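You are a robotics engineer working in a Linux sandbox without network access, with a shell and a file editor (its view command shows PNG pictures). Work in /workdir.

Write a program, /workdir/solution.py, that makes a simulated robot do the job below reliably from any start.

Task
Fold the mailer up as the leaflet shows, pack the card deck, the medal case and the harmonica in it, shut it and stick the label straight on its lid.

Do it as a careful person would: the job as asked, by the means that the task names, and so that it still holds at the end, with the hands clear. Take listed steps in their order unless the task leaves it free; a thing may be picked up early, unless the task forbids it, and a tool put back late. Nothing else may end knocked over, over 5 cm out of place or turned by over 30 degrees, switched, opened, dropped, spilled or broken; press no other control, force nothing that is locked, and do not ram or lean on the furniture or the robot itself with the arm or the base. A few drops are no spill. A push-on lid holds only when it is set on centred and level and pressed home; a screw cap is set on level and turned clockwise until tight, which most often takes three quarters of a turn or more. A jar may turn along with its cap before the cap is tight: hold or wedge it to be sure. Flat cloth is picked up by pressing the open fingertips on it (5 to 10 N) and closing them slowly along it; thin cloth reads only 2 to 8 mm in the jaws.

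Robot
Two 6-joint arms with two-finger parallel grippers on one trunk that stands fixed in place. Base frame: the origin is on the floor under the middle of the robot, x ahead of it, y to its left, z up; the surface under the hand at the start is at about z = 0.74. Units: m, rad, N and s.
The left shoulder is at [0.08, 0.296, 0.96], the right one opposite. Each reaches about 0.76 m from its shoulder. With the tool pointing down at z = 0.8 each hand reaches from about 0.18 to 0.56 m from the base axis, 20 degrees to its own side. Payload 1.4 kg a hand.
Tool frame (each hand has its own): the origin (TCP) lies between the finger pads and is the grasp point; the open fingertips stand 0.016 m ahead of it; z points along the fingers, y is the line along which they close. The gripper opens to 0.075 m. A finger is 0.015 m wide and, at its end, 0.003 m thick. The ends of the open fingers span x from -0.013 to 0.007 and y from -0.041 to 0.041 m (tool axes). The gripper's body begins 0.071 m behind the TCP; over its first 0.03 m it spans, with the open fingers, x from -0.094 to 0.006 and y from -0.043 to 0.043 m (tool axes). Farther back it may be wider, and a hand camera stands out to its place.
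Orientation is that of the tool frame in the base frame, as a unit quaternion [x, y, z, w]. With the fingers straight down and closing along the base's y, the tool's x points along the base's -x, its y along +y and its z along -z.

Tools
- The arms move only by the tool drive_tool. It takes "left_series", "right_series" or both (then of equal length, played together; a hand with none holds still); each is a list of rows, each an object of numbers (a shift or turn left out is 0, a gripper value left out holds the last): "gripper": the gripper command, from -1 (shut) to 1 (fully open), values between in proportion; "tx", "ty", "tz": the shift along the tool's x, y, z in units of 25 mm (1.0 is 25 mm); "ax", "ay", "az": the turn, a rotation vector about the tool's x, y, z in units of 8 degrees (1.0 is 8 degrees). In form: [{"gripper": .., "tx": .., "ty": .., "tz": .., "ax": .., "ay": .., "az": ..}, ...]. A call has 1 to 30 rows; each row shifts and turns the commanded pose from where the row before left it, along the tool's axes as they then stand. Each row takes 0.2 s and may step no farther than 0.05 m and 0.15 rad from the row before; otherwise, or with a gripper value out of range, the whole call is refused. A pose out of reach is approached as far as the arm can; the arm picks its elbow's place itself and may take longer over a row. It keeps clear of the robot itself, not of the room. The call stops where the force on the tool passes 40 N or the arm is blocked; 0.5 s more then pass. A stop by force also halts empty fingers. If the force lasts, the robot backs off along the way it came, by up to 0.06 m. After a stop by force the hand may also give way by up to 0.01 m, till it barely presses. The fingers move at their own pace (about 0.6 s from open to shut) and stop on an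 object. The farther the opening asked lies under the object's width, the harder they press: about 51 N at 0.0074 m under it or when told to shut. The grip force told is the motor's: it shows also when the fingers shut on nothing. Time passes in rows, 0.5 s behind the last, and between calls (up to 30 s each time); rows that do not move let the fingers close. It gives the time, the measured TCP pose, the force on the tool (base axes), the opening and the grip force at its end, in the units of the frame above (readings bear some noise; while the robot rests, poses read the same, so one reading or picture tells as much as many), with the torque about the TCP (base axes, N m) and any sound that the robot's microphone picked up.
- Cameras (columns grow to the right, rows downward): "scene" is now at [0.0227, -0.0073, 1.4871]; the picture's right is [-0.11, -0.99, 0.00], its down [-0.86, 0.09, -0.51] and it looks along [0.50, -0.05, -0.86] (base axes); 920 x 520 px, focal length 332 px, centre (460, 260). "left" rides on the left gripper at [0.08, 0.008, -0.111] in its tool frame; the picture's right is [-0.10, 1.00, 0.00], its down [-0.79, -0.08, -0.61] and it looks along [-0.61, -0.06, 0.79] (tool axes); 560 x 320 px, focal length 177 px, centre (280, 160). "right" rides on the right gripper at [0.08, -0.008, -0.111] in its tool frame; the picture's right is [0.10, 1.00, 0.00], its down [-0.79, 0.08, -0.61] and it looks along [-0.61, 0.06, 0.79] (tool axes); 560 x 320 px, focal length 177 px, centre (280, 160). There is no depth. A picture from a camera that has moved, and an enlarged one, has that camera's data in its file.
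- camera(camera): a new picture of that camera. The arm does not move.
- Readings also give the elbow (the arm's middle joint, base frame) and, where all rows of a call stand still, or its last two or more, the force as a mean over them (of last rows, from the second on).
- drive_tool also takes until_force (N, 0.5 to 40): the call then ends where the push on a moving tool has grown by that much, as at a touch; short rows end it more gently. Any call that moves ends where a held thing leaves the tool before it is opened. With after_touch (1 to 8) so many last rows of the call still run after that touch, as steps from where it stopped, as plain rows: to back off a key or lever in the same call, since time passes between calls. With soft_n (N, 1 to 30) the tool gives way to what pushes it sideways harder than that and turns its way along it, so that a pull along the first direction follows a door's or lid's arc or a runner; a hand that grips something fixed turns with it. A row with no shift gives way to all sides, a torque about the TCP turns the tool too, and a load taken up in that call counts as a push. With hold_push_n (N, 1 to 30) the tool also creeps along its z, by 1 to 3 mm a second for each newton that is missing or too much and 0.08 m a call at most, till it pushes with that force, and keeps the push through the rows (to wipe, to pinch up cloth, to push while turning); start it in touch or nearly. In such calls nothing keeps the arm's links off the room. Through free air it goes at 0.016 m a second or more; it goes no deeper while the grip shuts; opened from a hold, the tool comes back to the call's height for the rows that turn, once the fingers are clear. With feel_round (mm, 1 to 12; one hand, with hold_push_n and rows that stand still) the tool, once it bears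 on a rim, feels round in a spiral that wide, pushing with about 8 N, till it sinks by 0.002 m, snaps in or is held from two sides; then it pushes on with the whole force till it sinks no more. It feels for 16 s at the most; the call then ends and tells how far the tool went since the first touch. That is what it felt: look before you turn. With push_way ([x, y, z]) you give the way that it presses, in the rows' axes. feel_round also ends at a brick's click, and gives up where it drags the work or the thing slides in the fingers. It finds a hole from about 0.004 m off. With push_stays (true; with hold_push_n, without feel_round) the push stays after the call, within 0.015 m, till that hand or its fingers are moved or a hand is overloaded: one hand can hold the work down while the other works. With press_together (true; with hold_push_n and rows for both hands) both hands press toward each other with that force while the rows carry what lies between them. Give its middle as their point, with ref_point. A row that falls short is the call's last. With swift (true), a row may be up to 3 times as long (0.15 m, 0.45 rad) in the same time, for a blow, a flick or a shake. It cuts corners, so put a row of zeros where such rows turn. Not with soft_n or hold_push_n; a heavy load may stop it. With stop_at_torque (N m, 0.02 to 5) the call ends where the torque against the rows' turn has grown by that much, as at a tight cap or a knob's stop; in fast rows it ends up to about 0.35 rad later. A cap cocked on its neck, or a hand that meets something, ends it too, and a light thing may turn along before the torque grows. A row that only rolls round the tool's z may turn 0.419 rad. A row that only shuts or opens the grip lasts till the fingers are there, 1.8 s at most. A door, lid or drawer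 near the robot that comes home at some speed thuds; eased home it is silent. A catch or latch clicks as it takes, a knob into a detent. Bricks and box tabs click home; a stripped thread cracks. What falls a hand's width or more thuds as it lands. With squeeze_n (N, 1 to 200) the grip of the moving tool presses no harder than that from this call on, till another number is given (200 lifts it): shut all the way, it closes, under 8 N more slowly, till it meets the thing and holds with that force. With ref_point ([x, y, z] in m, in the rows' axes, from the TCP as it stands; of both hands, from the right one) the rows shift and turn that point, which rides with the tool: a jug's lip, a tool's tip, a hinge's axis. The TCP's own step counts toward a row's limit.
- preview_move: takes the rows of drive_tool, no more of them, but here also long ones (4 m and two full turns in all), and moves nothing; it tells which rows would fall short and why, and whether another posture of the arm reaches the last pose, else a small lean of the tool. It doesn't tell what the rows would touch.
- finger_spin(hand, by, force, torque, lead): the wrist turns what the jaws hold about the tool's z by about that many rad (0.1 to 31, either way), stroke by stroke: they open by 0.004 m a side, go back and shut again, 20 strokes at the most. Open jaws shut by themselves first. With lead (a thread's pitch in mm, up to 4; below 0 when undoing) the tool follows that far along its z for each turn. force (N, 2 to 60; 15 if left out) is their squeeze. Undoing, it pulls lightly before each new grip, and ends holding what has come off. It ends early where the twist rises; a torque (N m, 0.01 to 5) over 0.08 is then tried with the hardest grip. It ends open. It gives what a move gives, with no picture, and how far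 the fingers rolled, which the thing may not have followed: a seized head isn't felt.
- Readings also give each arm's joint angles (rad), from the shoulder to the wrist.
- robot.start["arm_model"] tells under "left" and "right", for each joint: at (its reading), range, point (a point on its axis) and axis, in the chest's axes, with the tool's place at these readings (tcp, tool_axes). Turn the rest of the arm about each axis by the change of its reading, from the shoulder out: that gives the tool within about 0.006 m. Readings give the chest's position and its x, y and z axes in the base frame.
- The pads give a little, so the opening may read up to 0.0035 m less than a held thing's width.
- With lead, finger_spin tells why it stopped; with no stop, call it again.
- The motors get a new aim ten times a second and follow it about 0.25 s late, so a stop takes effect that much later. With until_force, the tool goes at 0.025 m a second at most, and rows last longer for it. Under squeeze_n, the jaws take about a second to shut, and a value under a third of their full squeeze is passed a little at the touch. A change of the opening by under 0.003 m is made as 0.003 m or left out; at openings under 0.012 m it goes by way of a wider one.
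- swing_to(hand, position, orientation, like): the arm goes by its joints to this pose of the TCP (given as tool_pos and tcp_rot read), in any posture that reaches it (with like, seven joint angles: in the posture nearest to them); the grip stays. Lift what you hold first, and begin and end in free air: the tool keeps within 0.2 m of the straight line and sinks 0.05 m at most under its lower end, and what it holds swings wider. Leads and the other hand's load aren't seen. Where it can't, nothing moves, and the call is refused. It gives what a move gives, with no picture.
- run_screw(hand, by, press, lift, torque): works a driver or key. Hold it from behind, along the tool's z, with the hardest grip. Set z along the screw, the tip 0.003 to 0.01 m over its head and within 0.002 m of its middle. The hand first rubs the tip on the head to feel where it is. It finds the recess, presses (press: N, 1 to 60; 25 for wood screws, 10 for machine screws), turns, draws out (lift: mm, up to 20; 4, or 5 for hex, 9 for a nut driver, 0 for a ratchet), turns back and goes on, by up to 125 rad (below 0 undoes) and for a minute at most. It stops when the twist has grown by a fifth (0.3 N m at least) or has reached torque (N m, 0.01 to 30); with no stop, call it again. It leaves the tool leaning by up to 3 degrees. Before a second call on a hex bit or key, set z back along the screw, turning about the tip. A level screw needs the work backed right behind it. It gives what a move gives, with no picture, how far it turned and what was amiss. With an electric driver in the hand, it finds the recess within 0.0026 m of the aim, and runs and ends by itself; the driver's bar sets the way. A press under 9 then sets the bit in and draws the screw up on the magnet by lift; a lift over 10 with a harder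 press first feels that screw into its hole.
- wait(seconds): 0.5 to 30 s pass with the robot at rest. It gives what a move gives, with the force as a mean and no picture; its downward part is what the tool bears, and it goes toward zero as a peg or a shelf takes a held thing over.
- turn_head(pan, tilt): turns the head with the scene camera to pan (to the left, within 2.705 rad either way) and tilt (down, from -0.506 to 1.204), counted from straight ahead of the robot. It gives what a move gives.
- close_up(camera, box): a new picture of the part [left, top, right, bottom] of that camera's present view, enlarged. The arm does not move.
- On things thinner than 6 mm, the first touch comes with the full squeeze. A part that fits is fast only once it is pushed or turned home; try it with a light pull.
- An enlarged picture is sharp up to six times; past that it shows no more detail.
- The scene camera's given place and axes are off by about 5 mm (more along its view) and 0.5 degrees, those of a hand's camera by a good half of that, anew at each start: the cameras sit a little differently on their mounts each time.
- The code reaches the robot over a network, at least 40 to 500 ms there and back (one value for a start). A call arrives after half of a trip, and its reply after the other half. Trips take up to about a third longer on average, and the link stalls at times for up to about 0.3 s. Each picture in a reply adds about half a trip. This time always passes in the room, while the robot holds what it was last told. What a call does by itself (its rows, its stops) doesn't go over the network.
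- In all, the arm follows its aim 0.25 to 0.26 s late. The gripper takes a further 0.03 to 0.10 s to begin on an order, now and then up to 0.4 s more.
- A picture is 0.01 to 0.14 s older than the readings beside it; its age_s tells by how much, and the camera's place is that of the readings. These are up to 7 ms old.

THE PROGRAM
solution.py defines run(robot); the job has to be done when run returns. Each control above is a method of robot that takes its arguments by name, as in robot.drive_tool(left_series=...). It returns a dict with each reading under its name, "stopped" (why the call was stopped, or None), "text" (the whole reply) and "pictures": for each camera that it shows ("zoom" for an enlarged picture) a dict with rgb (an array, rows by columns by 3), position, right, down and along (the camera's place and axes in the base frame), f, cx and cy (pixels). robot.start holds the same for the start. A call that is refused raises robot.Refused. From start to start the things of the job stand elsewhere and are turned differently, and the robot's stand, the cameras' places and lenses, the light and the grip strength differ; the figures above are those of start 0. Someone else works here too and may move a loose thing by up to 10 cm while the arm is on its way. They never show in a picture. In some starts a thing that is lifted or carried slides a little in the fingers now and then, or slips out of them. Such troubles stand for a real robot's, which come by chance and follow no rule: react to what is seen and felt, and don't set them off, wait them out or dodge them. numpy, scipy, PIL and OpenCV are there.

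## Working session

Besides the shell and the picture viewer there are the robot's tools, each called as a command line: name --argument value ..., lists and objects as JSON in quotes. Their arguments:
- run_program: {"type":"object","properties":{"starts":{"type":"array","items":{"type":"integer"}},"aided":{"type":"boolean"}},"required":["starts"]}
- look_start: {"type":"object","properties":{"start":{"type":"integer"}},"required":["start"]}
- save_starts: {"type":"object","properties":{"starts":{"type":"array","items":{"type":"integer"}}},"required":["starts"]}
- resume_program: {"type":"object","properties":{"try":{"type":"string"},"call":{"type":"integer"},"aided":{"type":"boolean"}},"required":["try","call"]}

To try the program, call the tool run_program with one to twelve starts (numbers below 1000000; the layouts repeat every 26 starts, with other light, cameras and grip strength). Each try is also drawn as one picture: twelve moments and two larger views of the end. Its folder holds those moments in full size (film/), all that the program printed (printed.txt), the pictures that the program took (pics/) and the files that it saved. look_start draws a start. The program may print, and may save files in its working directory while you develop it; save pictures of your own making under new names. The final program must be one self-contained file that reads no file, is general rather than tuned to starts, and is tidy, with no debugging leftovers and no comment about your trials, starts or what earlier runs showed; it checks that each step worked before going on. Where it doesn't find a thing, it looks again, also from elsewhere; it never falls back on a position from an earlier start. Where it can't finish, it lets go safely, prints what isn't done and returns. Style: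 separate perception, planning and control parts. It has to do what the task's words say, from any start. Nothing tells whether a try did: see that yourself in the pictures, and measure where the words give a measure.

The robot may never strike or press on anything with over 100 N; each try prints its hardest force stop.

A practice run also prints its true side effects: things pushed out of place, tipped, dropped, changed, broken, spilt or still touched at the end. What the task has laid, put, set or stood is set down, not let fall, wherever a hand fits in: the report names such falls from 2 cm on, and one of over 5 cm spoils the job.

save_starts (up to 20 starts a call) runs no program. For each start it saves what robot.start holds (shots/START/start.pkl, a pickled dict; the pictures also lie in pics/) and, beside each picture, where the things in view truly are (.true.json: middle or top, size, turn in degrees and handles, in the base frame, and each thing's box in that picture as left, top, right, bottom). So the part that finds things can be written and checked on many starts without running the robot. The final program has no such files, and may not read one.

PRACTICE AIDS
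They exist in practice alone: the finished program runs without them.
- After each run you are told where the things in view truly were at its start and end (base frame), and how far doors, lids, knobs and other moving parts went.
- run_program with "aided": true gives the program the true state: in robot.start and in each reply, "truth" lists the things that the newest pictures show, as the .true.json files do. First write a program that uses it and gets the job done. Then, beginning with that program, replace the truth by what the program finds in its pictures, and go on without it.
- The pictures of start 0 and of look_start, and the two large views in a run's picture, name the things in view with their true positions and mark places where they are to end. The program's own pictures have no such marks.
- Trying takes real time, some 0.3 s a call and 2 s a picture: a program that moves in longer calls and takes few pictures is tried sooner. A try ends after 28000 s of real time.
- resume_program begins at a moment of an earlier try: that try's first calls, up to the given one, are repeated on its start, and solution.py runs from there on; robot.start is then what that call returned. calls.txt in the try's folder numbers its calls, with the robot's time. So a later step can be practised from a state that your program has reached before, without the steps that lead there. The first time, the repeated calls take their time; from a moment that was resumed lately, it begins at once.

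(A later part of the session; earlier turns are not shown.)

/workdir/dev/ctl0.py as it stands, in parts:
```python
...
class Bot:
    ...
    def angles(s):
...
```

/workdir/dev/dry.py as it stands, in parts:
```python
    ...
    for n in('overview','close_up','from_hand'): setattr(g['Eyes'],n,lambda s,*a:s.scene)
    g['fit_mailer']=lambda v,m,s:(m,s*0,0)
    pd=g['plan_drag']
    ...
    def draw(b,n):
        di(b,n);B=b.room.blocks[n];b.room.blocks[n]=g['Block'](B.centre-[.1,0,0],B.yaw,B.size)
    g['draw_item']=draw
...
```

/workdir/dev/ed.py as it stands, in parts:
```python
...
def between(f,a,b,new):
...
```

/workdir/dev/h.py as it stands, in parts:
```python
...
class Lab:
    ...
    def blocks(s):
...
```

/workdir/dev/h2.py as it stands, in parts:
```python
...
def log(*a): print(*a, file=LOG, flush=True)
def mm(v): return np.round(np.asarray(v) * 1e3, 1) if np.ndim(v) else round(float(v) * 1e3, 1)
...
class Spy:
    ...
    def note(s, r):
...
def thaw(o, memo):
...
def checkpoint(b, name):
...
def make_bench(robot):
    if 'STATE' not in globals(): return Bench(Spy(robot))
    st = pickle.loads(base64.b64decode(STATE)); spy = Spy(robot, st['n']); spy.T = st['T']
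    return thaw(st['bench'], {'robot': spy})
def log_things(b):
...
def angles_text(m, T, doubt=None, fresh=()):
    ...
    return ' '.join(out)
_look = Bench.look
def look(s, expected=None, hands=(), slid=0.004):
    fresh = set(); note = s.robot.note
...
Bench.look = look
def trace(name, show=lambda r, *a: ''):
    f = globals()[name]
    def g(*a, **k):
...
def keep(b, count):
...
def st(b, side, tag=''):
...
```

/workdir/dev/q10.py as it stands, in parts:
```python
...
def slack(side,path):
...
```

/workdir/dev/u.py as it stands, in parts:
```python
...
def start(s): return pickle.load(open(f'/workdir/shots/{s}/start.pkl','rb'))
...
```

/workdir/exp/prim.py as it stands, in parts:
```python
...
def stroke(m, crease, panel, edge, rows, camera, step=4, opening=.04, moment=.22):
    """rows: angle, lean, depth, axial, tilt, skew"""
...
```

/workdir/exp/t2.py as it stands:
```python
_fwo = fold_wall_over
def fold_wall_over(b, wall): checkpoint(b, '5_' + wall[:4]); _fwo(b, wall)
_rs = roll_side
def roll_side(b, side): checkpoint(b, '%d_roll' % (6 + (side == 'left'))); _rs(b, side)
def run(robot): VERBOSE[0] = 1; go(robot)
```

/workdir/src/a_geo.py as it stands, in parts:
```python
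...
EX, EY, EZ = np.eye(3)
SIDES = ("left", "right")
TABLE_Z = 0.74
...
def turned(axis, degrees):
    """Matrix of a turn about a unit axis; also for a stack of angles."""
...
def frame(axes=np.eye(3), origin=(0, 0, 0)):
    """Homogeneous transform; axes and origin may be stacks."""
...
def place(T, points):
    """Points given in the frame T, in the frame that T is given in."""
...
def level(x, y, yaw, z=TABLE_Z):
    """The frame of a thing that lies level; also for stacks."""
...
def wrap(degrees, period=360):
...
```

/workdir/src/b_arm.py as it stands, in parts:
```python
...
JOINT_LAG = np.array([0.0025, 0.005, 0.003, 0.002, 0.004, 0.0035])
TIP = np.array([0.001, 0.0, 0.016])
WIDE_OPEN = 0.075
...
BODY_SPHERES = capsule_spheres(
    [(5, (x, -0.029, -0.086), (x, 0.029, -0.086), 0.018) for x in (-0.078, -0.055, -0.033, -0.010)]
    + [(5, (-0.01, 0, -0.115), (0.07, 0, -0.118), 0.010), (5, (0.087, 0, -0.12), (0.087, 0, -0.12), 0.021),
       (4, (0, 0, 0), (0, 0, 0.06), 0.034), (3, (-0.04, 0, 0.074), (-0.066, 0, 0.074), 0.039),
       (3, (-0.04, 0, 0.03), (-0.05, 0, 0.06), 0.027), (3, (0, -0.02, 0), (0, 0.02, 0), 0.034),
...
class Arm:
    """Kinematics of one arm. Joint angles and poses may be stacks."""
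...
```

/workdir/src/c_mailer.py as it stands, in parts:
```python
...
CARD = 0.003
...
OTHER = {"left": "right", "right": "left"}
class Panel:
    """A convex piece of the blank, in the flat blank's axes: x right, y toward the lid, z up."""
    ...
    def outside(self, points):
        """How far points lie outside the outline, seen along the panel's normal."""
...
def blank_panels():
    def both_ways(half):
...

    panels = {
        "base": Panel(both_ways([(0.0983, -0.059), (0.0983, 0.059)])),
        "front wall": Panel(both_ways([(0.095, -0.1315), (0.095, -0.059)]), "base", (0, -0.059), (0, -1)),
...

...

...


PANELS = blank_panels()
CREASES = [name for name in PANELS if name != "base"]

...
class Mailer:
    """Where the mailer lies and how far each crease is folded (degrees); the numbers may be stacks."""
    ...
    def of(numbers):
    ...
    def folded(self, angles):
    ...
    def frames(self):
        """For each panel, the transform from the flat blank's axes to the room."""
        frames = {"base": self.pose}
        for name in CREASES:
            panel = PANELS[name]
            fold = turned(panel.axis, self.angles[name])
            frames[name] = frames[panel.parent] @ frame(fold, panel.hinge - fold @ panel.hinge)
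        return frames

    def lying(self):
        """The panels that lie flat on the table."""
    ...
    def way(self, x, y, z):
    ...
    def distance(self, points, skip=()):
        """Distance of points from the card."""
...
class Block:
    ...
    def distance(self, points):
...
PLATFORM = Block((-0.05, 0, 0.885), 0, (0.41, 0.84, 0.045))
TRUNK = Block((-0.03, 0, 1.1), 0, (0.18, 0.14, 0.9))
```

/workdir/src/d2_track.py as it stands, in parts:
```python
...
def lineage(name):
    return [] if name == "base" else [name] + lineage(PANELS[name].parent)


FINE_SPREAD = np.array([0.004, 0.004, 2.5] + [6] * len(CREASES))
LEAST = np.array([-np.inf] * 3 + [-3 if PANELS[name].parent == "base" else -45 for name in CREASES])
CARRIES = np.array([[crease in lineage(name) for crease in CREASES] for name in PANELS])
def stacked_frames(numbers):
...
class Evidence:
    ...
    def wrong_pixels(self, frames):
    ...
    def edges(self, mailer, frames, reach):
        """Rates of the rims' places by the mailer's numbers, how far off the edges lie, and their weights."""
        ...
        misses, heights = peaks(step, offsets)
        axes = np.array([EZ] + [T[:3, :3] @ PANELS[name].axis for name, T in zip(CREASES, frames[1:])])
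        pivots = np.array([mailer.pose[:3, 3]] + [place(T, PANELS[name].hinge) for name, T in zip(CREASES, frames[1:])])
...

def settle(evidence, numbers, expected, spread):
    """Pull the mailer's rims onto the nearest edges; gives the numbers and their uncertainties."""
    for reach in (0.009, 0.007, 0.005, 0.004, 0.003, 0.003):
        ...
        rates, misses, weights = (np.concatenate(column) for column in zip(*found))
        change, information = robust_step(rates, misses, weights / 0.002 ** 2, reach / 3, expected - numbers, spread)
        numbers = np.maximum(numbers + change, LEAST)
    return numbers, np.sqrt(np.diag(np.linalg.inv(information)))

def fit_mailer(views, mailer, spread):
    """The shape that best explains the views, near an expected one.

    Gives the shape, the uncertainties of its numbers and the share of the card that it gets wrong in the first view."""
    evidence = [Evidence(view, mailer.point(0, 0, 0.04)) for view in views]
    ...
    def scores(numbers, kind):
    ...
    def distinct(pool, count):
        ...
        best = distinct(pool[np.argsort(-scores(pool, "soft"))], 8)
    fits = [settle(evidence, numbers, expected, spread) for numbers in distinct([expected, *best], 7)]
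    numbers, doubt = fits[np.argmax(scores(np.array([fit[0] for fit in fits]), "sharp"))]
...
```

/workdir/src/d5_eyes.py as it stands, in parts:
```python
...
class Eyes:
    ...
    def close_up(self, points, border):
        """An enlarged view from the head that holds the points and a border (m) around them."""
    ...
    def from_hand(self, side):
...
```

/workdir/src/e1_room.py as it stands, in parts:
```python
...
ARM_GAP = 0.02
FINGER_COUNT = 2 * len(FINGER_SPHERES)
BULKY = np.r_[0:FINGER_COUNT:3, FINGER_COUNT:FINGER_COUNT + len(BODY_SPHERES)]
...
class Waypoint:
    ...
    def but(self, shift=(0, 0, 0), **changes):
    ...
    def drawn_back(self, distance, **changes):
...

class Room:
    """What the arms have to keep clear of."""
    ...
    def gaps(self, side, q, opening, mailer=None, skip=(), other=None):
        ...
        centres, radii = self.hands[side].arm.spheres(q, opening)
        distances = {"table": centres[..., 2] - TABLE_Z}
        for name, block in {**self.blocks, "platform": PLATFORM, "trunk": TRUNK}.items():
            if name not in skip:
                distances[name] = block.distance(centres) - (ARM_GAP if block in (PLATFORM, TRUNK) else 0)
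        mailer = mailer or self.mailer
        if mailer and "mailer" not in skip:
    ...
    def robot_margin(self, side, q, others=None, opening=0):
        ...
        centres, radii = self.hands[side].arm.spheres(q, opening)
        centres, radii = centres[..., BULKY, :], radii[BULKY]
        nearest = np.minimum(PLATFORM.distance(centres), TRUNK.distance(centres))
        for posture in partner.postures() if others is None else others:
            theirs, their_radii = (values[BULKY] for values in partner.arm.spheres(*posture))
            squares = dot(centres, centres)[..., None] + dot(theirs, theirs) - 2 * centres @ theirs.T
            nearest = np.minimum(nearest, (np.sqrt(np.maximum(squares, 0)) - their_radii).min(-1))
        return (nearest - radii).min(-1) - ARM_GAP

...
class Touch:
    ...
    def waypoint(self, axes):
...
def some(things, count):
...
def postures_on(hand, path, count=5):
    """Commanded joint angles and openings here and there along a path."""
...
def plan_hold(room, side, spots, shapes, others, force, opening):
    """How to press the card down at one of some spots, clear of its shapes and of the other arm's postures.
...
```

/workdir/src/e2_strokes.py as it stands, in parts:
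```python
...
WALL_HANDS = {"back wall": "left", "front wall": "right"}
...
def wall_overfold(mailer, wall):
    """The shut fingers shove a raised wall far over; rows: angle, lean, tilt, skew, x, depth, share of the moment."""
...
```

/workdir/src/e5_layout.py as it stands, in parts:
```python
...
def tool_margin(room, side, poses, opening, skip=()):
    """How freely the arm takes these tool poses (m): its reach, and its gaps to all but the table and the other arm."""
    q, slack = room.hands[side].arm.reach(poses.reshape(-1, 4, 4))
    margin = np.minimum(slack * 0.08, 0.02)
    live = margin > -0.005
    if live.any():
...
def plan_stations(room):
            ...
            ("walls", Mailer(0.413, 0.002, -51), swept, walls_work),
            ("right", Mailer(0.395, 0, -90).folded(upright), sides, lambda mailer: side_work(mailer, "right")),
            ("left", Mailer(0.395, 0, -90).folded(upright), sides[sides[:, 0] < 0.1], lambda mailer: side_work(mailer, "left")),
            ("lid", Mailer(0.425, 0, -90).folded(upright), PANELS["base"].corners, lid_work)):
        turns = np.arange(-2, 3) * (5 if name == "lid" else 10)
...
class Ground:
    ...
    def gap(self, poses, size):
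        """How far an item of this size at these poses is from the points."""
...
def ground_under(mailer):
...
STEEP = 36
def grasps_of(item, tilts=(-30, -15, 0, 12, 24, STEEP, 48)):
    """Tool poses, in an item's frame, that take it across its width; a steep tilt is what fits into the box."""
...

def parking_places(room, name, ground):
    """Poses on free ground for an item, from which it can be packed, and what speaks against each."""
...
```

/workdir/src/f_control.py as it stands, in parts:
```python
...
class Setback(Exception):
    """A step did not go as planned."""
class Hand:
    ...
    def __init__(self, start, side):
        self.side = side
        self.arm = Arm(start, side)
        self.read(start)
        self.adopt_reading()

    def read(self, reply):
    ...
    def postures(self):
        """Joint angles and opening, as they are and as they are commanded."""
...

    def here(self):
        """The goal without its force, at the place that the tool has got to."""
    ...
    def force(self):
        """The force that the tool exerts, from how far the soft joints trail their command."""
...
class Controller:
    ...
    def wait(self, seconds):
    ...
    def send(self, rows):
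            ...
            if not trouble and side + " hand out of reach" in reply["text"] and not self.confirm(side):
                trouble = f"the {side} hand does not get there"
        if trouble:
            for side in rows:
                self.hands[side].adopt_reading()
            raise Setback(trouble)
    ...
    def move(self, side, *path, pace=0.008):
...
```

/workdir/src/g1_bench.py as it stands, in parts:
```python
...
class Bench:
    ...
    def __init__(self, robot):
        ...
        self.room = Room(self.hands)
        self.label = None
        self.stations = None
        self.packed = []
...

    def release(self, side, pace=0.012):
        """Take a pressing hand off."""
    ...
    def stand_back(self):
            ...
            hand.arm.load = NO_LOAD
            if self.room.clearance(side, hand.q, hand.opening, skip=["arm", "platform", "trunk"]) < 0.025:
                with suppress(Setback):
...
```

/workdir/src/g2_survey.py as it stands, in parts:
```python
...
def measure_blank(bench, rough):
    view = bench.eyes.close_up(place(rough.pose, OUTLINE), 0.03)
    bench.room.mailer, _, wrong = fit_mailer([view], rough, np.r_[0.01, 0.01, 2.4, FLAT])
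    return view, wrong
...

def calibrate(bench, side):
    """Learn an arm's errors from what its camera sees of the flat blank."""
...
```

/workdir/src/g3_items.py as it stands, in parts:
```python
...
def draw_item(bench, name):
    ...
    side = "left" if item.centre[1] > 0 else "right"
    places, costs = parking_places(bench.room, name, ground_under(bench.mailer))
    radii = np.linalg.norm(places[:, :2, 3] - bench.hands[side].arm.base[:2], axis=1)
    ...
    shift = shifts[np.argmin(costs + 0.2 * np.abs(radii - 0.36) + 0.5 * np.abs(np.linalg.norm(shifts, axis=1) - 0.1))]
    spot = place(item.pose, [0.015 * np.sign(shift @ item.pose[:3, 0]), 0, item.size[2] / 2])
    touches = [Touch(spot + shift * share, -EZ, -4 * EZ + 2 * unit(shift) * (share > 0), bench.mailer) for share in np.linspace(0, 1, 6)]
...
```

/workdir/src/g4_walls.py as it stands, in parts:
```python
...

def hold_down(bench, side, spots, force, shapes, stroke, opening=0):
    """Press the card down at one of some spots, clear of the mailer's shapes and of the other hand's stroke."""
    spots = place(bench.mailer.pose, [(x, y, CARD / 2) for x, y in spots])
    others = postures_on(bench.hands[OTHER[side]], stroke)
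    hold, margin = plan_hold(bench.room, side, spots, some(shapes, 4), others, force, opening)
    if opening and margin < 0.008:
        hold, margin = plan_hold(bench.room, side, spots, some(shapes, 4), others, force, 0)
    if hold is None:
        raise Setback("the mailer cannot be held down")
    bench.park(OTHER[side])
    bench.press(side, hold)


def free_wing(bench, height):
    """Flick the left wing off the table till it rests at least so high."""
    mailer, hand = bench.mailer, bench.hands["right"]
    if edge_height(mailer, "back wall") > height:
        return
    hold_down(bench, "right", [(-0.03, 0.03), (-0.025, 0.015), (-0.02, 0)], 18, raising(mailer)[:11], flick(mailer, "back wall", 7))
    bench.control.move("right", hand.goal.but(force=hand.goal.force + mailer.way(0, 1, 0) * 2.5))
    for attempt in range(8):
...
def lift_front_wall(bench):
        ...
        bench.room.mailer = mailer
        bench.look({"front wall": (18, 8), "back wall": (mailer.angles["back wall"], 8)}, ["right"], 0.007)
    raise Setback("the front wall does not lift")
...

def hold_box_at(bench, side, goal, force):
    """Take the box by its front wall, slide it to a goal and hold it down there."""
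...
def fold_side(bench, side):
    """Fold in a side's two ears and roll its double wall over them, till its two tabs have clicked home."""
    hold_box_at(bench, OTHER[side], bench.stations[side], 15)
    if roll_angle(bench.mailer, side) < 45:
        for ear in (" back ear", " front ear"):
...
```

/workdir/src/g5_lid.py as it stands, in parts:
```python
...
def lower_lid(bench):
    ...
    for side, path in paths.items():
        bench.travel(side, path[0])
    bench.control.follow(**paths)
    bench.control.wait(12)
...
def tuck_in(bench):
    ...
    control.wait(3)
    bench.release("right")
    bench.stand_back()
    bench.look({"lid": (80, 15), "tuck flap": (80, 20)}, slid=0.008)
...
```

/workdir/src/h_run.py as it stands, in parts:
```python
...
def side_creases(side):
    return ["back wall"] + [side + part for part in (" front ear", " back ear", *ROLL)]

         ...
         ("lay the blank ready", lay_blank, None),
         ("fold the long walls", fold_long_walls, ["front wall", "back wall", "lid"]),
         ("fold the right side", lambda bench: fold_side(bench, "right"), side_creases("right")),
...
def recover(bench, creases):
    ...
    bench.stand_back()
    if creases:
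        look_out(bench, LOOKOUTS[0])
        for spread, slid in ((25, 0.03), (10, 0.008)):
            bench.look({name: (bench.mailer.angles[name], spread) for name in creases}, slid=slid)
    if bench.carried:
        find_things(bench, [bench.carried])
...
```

```bash
cd /workdir && python3 - <<'E'
import sys;sys.path.insert(0,'dev');from ed import *
# tip as a crease of the base
sub('c_mailer','''"base": Panel(both_ways([(0.0983, -0.059), (0.0983, 0.059)])),''','''"base": Panel(both_ways([(0.0983, -0.059), (0.0983, 0.059)]), None, (0, 0.059), (0, -1)),''')
sub('c_mailer','''CREASES = [name for name in PANELS if name != "base"]''','''CREASES = list(PANELS)  # each is named after the panel that it swings; the base tips about its rear edge''')
sub('c_mailer','''        frames = {"base": self.pose}
''','''        frames = {}
''')
sub('c_mailer','frames[name] = frames[panel.parent] @','frames[name] = frames.get(panel.parent, self.pose) @')
sub('d2_track','''return [] if name == "base" else [name] + lineage(PANELS[name].parent)''','''return [name] + lineage(PANELS[name].parent) if name else []''')
sub('d2_track','''[-3 if PANELS[name].parent == "base" else -45 for name in CREASES]''','''[{None: 0, "base": -3}.get(PANELS[name].parent, -45) for name in CREASES]''')
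sub('d2_track','zip(CREASES, frames[1:])','zip(CREASES, frames)',2)
# camera berth
sub('b_arm','''    [(5, (x, -0.029, -0.086), (x, 0.029, -0.086), 0.018) for x in (-0.078, -0.055, -0.033, -0.010)]
    + [(5, (-0.01, 0, -0.115), (0.07, 0, -0.118), 0.010), (5, (0.087, 0, -0.12), (0.087, 0, -0.12), 0.021),
''','''    [(5, HAND_CAMERA, HAND_CAMERA, 0.021), (5, (-0.01, 0, -0.115), (0.07, 0, -0.118), 0.010)]
    + [(5, (x, -0.029, -0.086), (x, 0.029, -0.086), 0.018) for x in (-0.078, -0.055, -0.033, -0.010)]
    + [''')
sub('b_arm','''    + [       (4,''','''    + [(4,''')
sub('b_arm','''TIP = np''','''HAND_CAMERA = (0.087, 0.0, -0.12)
TIP = np''')
sub('e1_room','''class Room:''','''def from_body(centres):
    """Distances of an arm's spheres from the robot's body, less the berth that it wants; the camera's is wider."""
    distances = np.minimum(PLATFORM.distance(centres), TRUNK.distance(centres)) - ARM_GAP
    distances[..., FINGER_COUNT] -= 0.03
    return distances


class Room:''')
sub('e1_room','''        distances = {"table": centres[..., 2] - TABLE_Z}
        for name, block in {**self.blocks, "platform": PLATFORM, "trunk": TRUNK}.items():
            if name not in skip:
                distances[name] = block.distance(centres) - (ARM_GAP if block in (PLATFORM, TRUNK) else 0)
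''','''        distances = {name: block.distance(centres) for name, block in self.blocks.items() if name not in skip}
        distances["table"] = centres[..., 2] - TABLE_Z
        if "body" not in skip:
            distances["body"] = from_body(centres)
''')
sub('e1_room','''        centres, radii = centres[..., BULKY, :], radii[BULKY]
        nearest = np.minimum(PLATFORM.distance(centres), TRUNK.distance(centres))
''','''        centres, radii, nearest = centres[..., BULKY, :], radii[BULKY], from_body(centres)[..., BULKY]
''')
sub('e1_room','''np.sqrt(np.maximum(squares, 0)) - their_radii).min(-1))
        return (nearest - radii).min(-1) - ARM_GAP''','''np.sqrt(np.maximum(squares, 0)) - their_radii).min(-1) - ARM_GAP)
        return np.minimum((nearest - radii).min(-1), self.hands[side].from_barred(q))''')
sub('g1_bench','skip=["arm", "platform", "trunk"]','skip=["arm", "body"]')
# barred postures
sub('f_control','''        self.arm = Arm(start, side)
''','''        self.arm = Arm(start, side)
        self.barred = []
''')
sub('f_control','''    def here(self):''','''    def from_barred(self, q):
        """A margin (m) from the postures in which the robot has found the arm too near its body."""
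        return np.min([0.05 * np.linalg.norm(q - barred, axis=-1) - 0.02 for barred in self.barred] + [1 + 0 * q[..., 0]], axis=0)

    def here(self):''')
sub('f_control','''                trouble = f"the {side} hand does not get there"
''','''                trouble = f"the {side} hand does not get there"
                if "the robot's body" in reply["text"]:
                    self.hands[side].barred.append(self.hands[side].aim)
''')
sub('e5_layout','''    margin = np.minimum(slack * 0.08, 0.02)
''','''    margin = np.minimum(np.minimum(slack * 0.08, 0.02), room.hands[side].from_barred(q))
''')
sub('e5_layout','Mailer(0.395, 0, -90)','Mailer(0.425, 0, -90)',2)
# look
between('g1_bench','    def look(','    def release(','''    def measure(self, expected, hands, slid):
        """The shape that fits new pictures best, and the share of the card that it gets wrong."""
        expected = {"base": (0, 0.1), **expected}
        guess = self.mailer.folded({name: angle for name, (angle, _) in expected.items()})
        spread = np.r_[slid, slid, 500 * slid, [expected.get(name, (0, 3))[1] for name in CREASES]]
        corners = np.concatenate([place(T, PANELS[name].corners) for name, T in guess.frames().items()])
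        views = [self.eyes.close_up(corners, 0.02 + 2 * slid)] + [self.eyes.from_hand(side) for side in hands]
        return fit_mailer(views, guess, spread)

    def look(self, expected=None, hands=(), slid=0.004):
        """Measure the mailer anew; `expected` gives an angle and its spread for creases that may have changed."""
        mailer, wrong = self.measure(expected or {}, hands, slid)
        if wrong > 0.3:
            raise Setback("the mailer does not lie as it should")
        self.room.mailer, self.tipped = mailer.folded({"base": 0}), mailer.angles["base"]

    def press(self, side, waypoint):
        self.travel(side, waypoint.drawn_back(0.04 + 0.1 * np.sin(np.radians(self.tipped))))
        self.control.move(side, waypoint.slack(), waypoint, pace=0.012)

''')
sub('g1_bench','''        self.label = None
''','''        self.tipped = 0
        self.label = None
''')
sub('d2_track','''    """Pull the mailer's rims onto the nearest edges; gives the numbers and their uncertainties."""''','''    """Pull the mailer's rims onto the nearest edges."""''')
sub('d2_track','''        change, information = robust''','''        change, _ = robust''')
sub('d2_track','''    return numbers, np.sqrt(np.diag(np.linalg.inv(information)))''','''    return numbers''')
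sub('d2_track','''    """The shape that best explains the views, near an expected one.

    Gives the shape, the uncertainties of its numbers and the share of the card that it gets wrong in the first view."""''','''    """The shape near an expected one that best explains the views, and the share of the card that it gets wrong in the first."""''')
between('d2_track','    fits = [settle',None,'''    fits = np.array([settle(evidence, numbers, expected, spread) for numbers in distinct([expected, *best], 7)])
    numbers = fits[np.argmax(scores(fits, "sharp"))]
    return Mailer.of(numbers), evidence[0].wrong_pixels(stacked_frames(numbers)) / max(1, evidence[0].is_card.sum())
''')
sub('g2_survey','bench.room.mailer, _, wrong = fit','bench.room.mailer, wrong = fit')
sub('g2_survey','''def calibrate(''','''def find_mailer_again(bench, creases):
    """With the hands away, look for the mailer ever farther from where and how it should be."""
    def near(mailer, spread, slid):
        bench.room.mailer = mailer
        return bench.measure({name: (mailer.angles[name], spread) for name in creases}, (), slid)

    look_out(bench, LOOKOUTS[0])
    guess, fits = bench.mailer, []
    for spread, slid in ((20, 0.015), (30, 0.03), (20, 0.06), (45, 0.03), (30, 0.08), (45, 0.05)):
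        fits.append(near(near(guess, spread, slid)[0], spread / 2, slid / 3))
        if fits[-1][1] < 0.08:
            break
    bench.room.mailer = mailer = min(fits, key=lambda fit: fit[1])[0]
    bench.look({name: (mailer.angles[name], 5) for name in creases})


def calibrate(''')
between('h_run','''    if creases:
        look_out''','    if bench.carried','''    if creases:
        find_mailer_again(bench, creases)
''')
sub('h_run','''return ["back wall"] + [side''','''return ["front wall", "back wall"] + [side''')
sub('h_run','''["front wall", "back wall", "lid"]),''','''["base", "front wall", "back wall", "lid"]),''')
# walls
between('g4_walls','def hold_down(','def free_wing','''def hold_down(bench, side, spots, force, shapes, stroke, opening=0):
    """Press the card down at one of some spots, clear of the mailer's shapes and of the other hand's stroke.

    If the other hand holds the card now, it lets go only after this one has taken over."""
    spots, partner = place(bench.mailer.pose, [(x, y, CARD / 2) for x, y in spots]), bench.hands[OTHER[side]]
    taking_over = bool(partner.goal.force.any())
    others = postures_on(partner, stroke) + partner.postures() * taking_over
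    hold, margin = plan_hold(bench.room, side, spots, some(shapes, 4), others, force, opening)
    if opening and margin < 0.004:
        hold, margin = plan_hold(bench.room, side, spots, some(shapes, 4), others, force, 0)
    if hold is None:
        raise Setback("the mailer cannot be held down")
    if not taking_over:
        bench.park(partner.side)
    bench.press(side, hold)
    if taking_over:
        bench.release(partner.side)


''')
between('g4_walls','def fold_wall_over','def hold_box_at','''def fold_wall_over(bench, wall, spots, opening):
    """One hand shoves the wall over while the other holds the mailer down at one of some spots."""
    side, mailer, out = WALL_HANDS[wall], bench.mailer, bench.mailer.way(*PANELS[wall].outward)
    if mailer.angles[wall] > 72:
        return
    shapes = [mailer.folded({wall: angle}) for angle in np.linspace(mailer.angles[wall], 142, 4)]
    hold_down(bench, OTHER[side], spots, 19, shapes, wall_overfold(mailer, wall), opening)
    if bench.tipped > 3:
        bench.look({name: (mailer.angles[name], 6) for name in ("front wall", "back wall", "lid")}, slid=0.008)
    for _ in range(3):
        path = wall_overfold(bench.mailer, wall)
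        go_under(bench, side, path, out)
        bench.control.wait(20)
        back_off(bench, side, path, out)
        bench.look({wall: (80, 15), **({"lid": (5, 8)} if wall == "back wall" else {})}, [side], 0.008)
        if bench.mailer.angles[wall] > 72:
            return
    raise Setback(f"the {wall} does not stay up")


def fold_long_walls(bench):
    """Till its back wall is up, the mailer would tip over onto its lid; so the hands hold it down by turns."""
    lift_front_wall(bench)
    lift_back_wall(bench)
    fold_wall_over(bench, "front wall", [(x, y) for x in (-0.02, 0) for y in (0.03, 0.045)], 0)
    fold_wall_over(bench, "back wall", [(0.18, 0), (0.195, 0), (0.21, 0), (0.19, 0.015)], 0.06)
    for side, hand in bench.hands.items():
        if hand.goal.force.any():
            bench.release(side)


''')
sub('g4_walls','''bench.look({"front wall": (18, 8), "back wall"''','''bench.look({"base": (4, 5), "front wall": (18, 8), "back wall"''')
sub('g4_walls','''        bench.release("right")
        bench.look({"back wall": (25, 18)}, ["left"])''','''        bench.look({"back wall": (25, 18), "front wall": (bench.mailer.angles["front wall"], 6)}, ["left"])''')
sub('g4_walls','''        bench.travel(side, path[0])
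        bench.control.move(side, *path, pace=0.01)''','''        bench.travel(side, path[0].drawn_back(0.03).but(0.01 * EZ))
        bench.control.move(side, *path, pace=0.01)''')
sub('g4_walls','''    hold_box_at(bench, OTHER[side], bench.stations[side], 15)
''','''    if min(bench.mailer.angles[wall] for wall in WALL_HANDS) < 55:
        fold_long_walls(bench)
    hold_box_at(bench, OTHER[side], bench.stations[side], 15)
''')
# drawing items
between('e5_layout','def parking_places',None,'''def parking_places(room, name, ground, poses=None):
    """The best poses on free ground for an item, from which it can be packed, and what speaks against each."""
    item = room.blocks[name]
    if poses is None:
        x, y, turn = (v.ravel() for v in np.meshgrid(np.arange(0.24, 0.67, 0.02), np.arange(-0.62, 0.63, 0.02), (-40, 0, 40, 180)))
        poses = level(x, y, np.degrees(np.arctan2(y - 0.3 * np.sign(y), x - 0.08)) + turn, item.centre[2])
    jaws = place(poses, np.array([(u, v, 0) for u in (-0.05, 0, 0.05) for v in (-0.045, 0.045)]))
    others = np.min([block.distance(jaws).min(1) for other, block in room.blocks.items() if other != name], axis=0)
    lack = np.maximum(0.035 - ground.gap(poses, item.size), 0) + np.maximum(0.025 - others, 0)
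    lack += np.maximum(room.table.outside(jaws).max(1) + 0.025, 0)
    costs = lack + 0.02 * np.linalg.norm(poses[:, :2, 3] - item.centre[:2], axis=1) + 0.05 * np.maximum(poses[:, 0, 3] - 0.55, 0)
    best = np.argsort(costs)[:400]
    poses, steep = poses[best], grasps_of(item, [STEEP])
    margins = [tool_margin(room, side, poses[:, None] @ steep, WIDE_OPEN, [name, *room.mailer.lying()]) for side in SIDES]
    costs = costs[best] + np.maximum(0.015 - np.max(margins, axis=(0, 2)), 0)
    best = np.argsort(costs)[:120]
    return poses[best], costs[best]


def plan_drawing(room, name):
    """A shift that brings an item where it can be grasped."""
    item = room.blocks[name]
    shifts = np.array([length * turned(EZ, way) @ EX for length in np.arange(0.04, 0.17, 0.02) for way in range(0, 360, 15)])
    poses, costs = parking_places(room, name, ground_under(room.mailer), frame(origin=shifts) @ item.pose)
    grasps = poses[:, None] @ grasps_of(item)
    margins = np.max([tool_margin(room, side, grasps, WIDE_OPEN, [name, *room.mailer.lying()]) for side in SIDES], axis=0)
    return poses[np.argmin(0.3 * costs - np.sort(margins)[:, -3:].mean(1)), :3, 3] - item.centre
''')
between('g3_items','''    places, costs = parking_places(bench.room, name, ground_under''','    spot = place','''    shift = plan_drawing(bench.room, name)
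''')
# harness
between('dev/h2.py','_look = Bench.look','def trace(','''_measure = Bench.measure
def measure(s, expected, hands, slid):
    fresh = set(); note = s.robot.note
    def note2(r): note(r); fresh.update(s.robot.fresh)
    s.robot.note = note2; m, wrong = _measure(s, expected, hands, slid); del s.robot.note; t = s.robot.T.get('mailer')
    log('  LOOK', s.robot.n, '%.3f %.3f %.1f' % (m.x, m.y, m.yaw), 'e%+.0f,%+.0f,%+.1f' % (*mm(np.subtract((m.x, m.y), t['centre'][:2])), wrap(m.yaw - t['yaw'])) if t else '', 'w%.2f' % wrong, angles_text(m, s.robot.T, {n: 0 for n in expected}, fresh))
    old, s.room.mailer = s.mailer, m; keep(s, 1 + len(hands)); s.room.mailer = old
    return m, wrong
Bench.measure = measure
''')
sub('dev/h2.py',"""    return thaw(st['bench'], {'robot': spy})""","""    b = thaw(st['bench'], {'robot': spy}); vars(b).setdefault('tipped', 0)
    for m in (b.mailer, *(b.stations or {}).values()): m.angles.setdefault('base', 0)
    for h in b.hands.values(): vars(h).setdefault('barred', [])
    return b""")
sub('exp/t2.py',"def fold_wall_over(b, wall): checkpoint(b, '5_' + wall[:4]); _fwo(b, wall)","def fold_wall_over(b, wall, *a): checkpoint(b, '5_' + wall[:4]); _fwo(b, wall, *a)")
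sub('dev/dry.py',"lambda v,m,s:(m,s*0,0)","lambda v,m,s:(m,0)")
sub('dev/dry.py',"""        di(b,n);B=b.room.blocks[n];b.room.blocks[n]=g['Block'](B.centre-[.1,0,0],B.yaw,B.size)""","""        sh=g['plan_drawing'](b.room,n);di(b,n);B=b.room.blocks[n];b.room.blocks[n]=g['Block'](B.centre+sh,B.yaw,B.size);g['log']('draw by',sh.round(2))""")
E
grep -n "fit_mailer\|\.look(.*= \|= bench.look" src/*.py | grep -v "^src/d2"; dev/mk dbg+all; (python3 dev/dry.py "[13,3,1]" "GAVE|FAILED|File|SETBACK|Error|draw by" > /tmp/d1.txt 2>&1 &) ; python3 dev/dry.py "[16,11,0]" "GAVE|FAILED|File|SETBACK|Error|draw by"; sleep 5; cat /tmp/d1.txt
```

```text
src/g1_bench.py:52:        return fit_mailer(views, guess, spread)
src/g2_survey.py:19:    bench.room.mailer, wrong = fit_mailer([view], rough, np.r_[0.01, 0.01, 2.4, FLAT])
src/g4_walls.py:119:        bench.look({wall: (80, 15), **({"lid": (5, 8)} if wall == "back wall" else {})}, [side], 0.008)
DONE 11
16 rows 3305 t31 SETBACK 95 the jaws have missed the card < fold_side hold_box_at pinch pinch|SETBACK 110 the jaws have missed the card < fold_side straighten_back_wall pinch pinch|SETBACK 140 the jaws have missed the card < fold_side hold_box_at pinch pinch|SETBACK 179 the jaws have missed the card < pack place_box hold_box_at pinch pinch|draw by [0.08 0.14 0.  ]|SETBACK 238 the jaws have missed the card < shut_lid bend_wings pinch pinch|SETBACK 247 the jaws have missed the card < shut_lid bend_tuck pinch pinch|SETBACK 251 the jaws have missed the card < shut_lid bend_tuck pinch pinch
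DONE 11
11 rows 3228 t29 draw by [-0.11  0.11  0.  ]|SETBACK 101 the jaws have missed the card < fold_side hold_box_at pinch pinch|SETBACK 116 the jaws have missed the card < fold_side straighten_back_wall pinch pinch|SETBACK 146 the jaws have missed the card < fold_side hold_box_at pinch pinch|SETBACK 185 the jaws have missed the card < pack place_box hold_box_at pinch pinch|SETBACK 226 the jaws have missed the card < shut_lid bend_wings pinch pinch|SETBACK 235 the jaws have missed the card < shut_lid bend_tuck pinch pinch|SETBACK 239 the jaws have missed the card < shut_lid bend_tuck pinch pinch
DONE 11
0 rows 3364 t30 SETBACK 106 the jaws have missed the card < fold_side hold_box_at pinch pinch|SETBACK 121 the jaws have missed the card < fold_side straighten_back_wall pinch pinch|SETBACK 151 the jaws have missed the card < fold_side hold_box_at pinch pinch|SETBACK 190 the jaws have missed the card < pack place_box hold_box_at pinch pinch|SETBACK 232 the jaws have missed the card < shut_lid bend_wings pinch pinch|SETBACK 241 the jaws have missed the card < shut_lid bend_tuck pinch pinch|SETBACK 245 the jaws have missed the card < shut_lid bend_tuck pinch pinch
DONE 11
13 rows 3142 t28 SETBACK 82 the jaws have missed the card < fold_side hold_box_at pinch pinch|SETBACK 98 the jaws have missed the card < fold_side straighten_back_wall pinch pinch|SETBACK 128 the jaws have missed the card < fold_side hold_box_at pinch pinch|SETBACK 167 the jaws have missed the card < pack place_box hold_box_at pinch pinch|SETBACK 218 the jaws have missed the card < shut_lid bend_wings pinch pinch|SETBACK 227 the jaws have missed the card < shut_lid bend_tuck pinch pinch|SETBACK 231 the jaws have missed the card < shut_lid bend_tuck pinch pinch
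DONE 11
3 rows 3233 t30 SETBACK 95 the jaws have missed the card < fold_side hold_box_at pinch pinch|SETBACK 110 the jaws have missed the card < fold_side straighten_back_wall pinch pinch|SETBACK 140 the jaws have missed the card < fold_side hold_box_at pinch pinch|SETBACK 179 the jaws have missed the card < pack place_box hold_box_at pinch pinch|draw by [0.11 0.11 0.  ]|SETBACK 237 the jaws have missed the card < shut_lid bend_wings pinch pinch|SETBACK 246 the jaws have missed the card < shut_lid bend_tuck pinch pinch|SETBACK 250 the jaws have missed the card < shut_lid bend_tuck pinch pinch
DONE 11
1 rows 3151 t30 draw by [-0.1   0.03  0.  ]|SETBACK 90 the jaws have missed the card < fold_side hold_box_at pinch pinch|SETBACK 105 the jaws have missed the card < fold_side straighten_back_wall pinch pinch|SETBACK 135 the jaws have missed the card < fold_side hold_box_at pinch pinch|SETBACK 174 the jaws have missed the card < pack place_box hold_box_at pinch pinch|SETBACK 217 the jaws have missed the card < shut_lid bend_wings pinch pinch|SETBACK 226 the jaws have missed the card < shut_lid bend_tuck pinch pinch|SETBACK 230 the jaws have missed the card < shut_lid bend_tuck pinch pinch
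```

```bash
cd /workdir && python3 - <<'E'
import sys;sys.path.insert(0,'dev');from ed import *
sub('g4_walls','''6)}, ["left"])
    raise Setback("the back wall does not lift")''','''6)}, ["left"])
        bench.release("right")
    raise Setback("the back wall does not lift")''')
between('dev/mk','if len(a)>1:','for e in a[0]','''S=[]
for x in a[1:]:
    r,c=x.split(':');f=glob.glob('runs/%03d_start%s/cp_%s.pkl'%(int(r.split('_')[0]),(r+'_*').split('_')[1],c))[0];b=open(f,'rb').read()
    S.append(base64.b64encode(b).decode());print('resume',os.path.dirname(f),'call',pickle.loads(b)['n'])
src+='\\nSTATES=%r\\n'%S
''')
sub('dev/h2.py',"""    if 'STATE' not in globals(): return Bench(Spy(robot))
""","""    global STATE
    if robot.start['time'] < 1: return Bench(Spy(robot))
    def off(x):
        b = thaw(pickle.loads(base64.b64decode(x))['bench'], {'robot': None})
        return sum(np.abs(b.hands[s].read_pose[:3, 3] - robot.start[s + '_tool_pos']).sum() for s in SIDES)
    STATE = min(STATES, key=off)
""")
E
dev/mk dbg+t2 73_3:7
```

```text
resume runs/073_start3 call 264
```

resume_program --try "runs/073_start3" --call 264 --aided true

```text
start 3: the program ran to its end; ended at 1328 s after 216 calls; force stops 0; side effects: none; picture: runs/076_start3/film.png
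truly, at the start (base frame, m): mailer middle [0.328, -0.069, 0.741], turned -108.0 degrees; card deck middle [0.415, 0.39, 0.748], turned 166.0 degrees; mailer inside top [0.332, -0.071, 0.743], turned -108.0 degrees; medal case middle [0.487, 0.222, 0.748], turned -22.0 degrees; harmonica middle [0.244, -0.434, 0.748], turned 170.0 degrees; label middle [0.351, -0.479, 0.815], turned -103.0 degrees; mailer left front ear middle [0.277, 0.075, 0.741], turned to -0.0 degrees (shut 90.0, open 0.0); mailer right back ear middle [0.379, -0.214, 0.741], turned to 0.0 degrees (shut 90.0, open 0.0); mailer right wall top middle [0.273, -0.235, 0.741], turned to 0.0 degrees (shut 90.0, open 0.0); mailer right outer wall middle [0.286, -0.198, 0.741], turned to -0.0 degrees (shut 90.0, open 0.0); mailer right inner wall middle [0.261, -0.273, 0.741], turned to 0.0 degrees (shut 90.0, open 0.0); mailer front wall middle [0.238, -0.04, 0.741], turned to -0.0 degrees (shut 90.0, open 0.0); mailer left outer wall middle [0.371, 0.059, 0.741], turned to -0.0 degrees (shut 90.0, open 0.0); mailer left wall top middle [0.383, 0.097, 0.741], turned to 0.0 degrees (shut 90.0, open 0.0); mailer right lid wing middle [0.472, -0.238, 0.741], turned to 0.0 degrees (shut 90.0, open 0.0); mailer left inner wall middle [0.395, 0.134, 0.741], turned to 0.0 degrees (shut 90.0, open 0.0)
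truly, at the end (base frame, m): mailer middle [0.419, 0.004, 0.741], turned -88.0 degrees; card deck middle [0.411, 0.007, 0.751], turned 179.0 degrees; mailer inside top [0.423, 0.005, 0.743], turned -88.0 degrees; medal case middle [0.409, 0.005, 0.768], turned 1.0 degrees; harmonica middle [0.414, 0.004, 0.785], turned -88.0 degrees; label middle [0.413, -0.02, 0.814], turned -90.0 degrees; label feeder middle [0.388, -0.488, 0.777], turned -103.0 degrees; mailer left wall top middle [0.416, 0.1, 0.815], turned to 89.2 degrees (shut 90.0, open 0.0); mailer left front ear middle [0.384, 0.099, 0.777], turned to 89.5 degrees (shut 90.0, open 0.0); mailer right front ear middle [0.389, -0.092, 0.777], turned to 89.5 degrees (shut 90.0, open 0.0); mailer right wall top middle [0.422, -0.091, 0.815], turned to 80.3 degrees (shut 90.0, open 0.0); mailer left outer wall middle [0.416, 0.103, 0.778], turned to 89.6 degrees (shut 90.0, open 0.0); mailer right outer wall middle [0.422, -0.094, 0.778], turned to 89.7 degrees (shut 90.0, open 0.0); mailer left inner wall middle [0.417, 0.096, 0.779], turned to 90.2 degrees (shut 90.0, open 0.0); mailer left lid wing middle [0.418, 0.092, 0.785], turned to 89.2 degrees (shut 90.0, open 0.0); mailer right inner wall middle [0.422, -0.087, 0.78], turned to 99.0 degrees (shut 90.0, open 0.0)
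truly, parts that move: mailer left front ear turns from 90 (shut) to 0 (open) degrees: -0 at the start, -3.6 to 146.4 on the way, 89.5 at the end; mailer right back ear turns from 90 (shut) to 0 (open) degrees: 0 at the start, -9.5 to 140.1 on the way, 89.5 at the end; mailer right wall top turns from 90 (shut) to 0 (open) degrees: 0 at the start, -0.2 to 80.5 on the way, 80.3 at the end; mailer right outer wall turns from 90 (shut) to 0 (open) degrees: -0 at the start, -0.3 to 90.3 on the way, 89.7 at the end; mailer right inner wall turns from 90 (shut) to 0 (open) degrees: 0 at the start, 0 to 111.4 on the way, 99 at the end; mailer front wall turns from 90 (shut) to 0 (open) degrees: -0 at the start, -0 to 137.3 on the way, 89.3 at the end; mailer left outer wall turns from 90 (shut) to 0 (open) degrees: -0 at the start, -0 to 90.3 on the way, 89.6 at the end; mailer left wall top turns from 90 (shut) to 0 (open) degrees: 0 at the start, -0.3 to 99.4 on the way, 89.2 at the end
DONE 11
```

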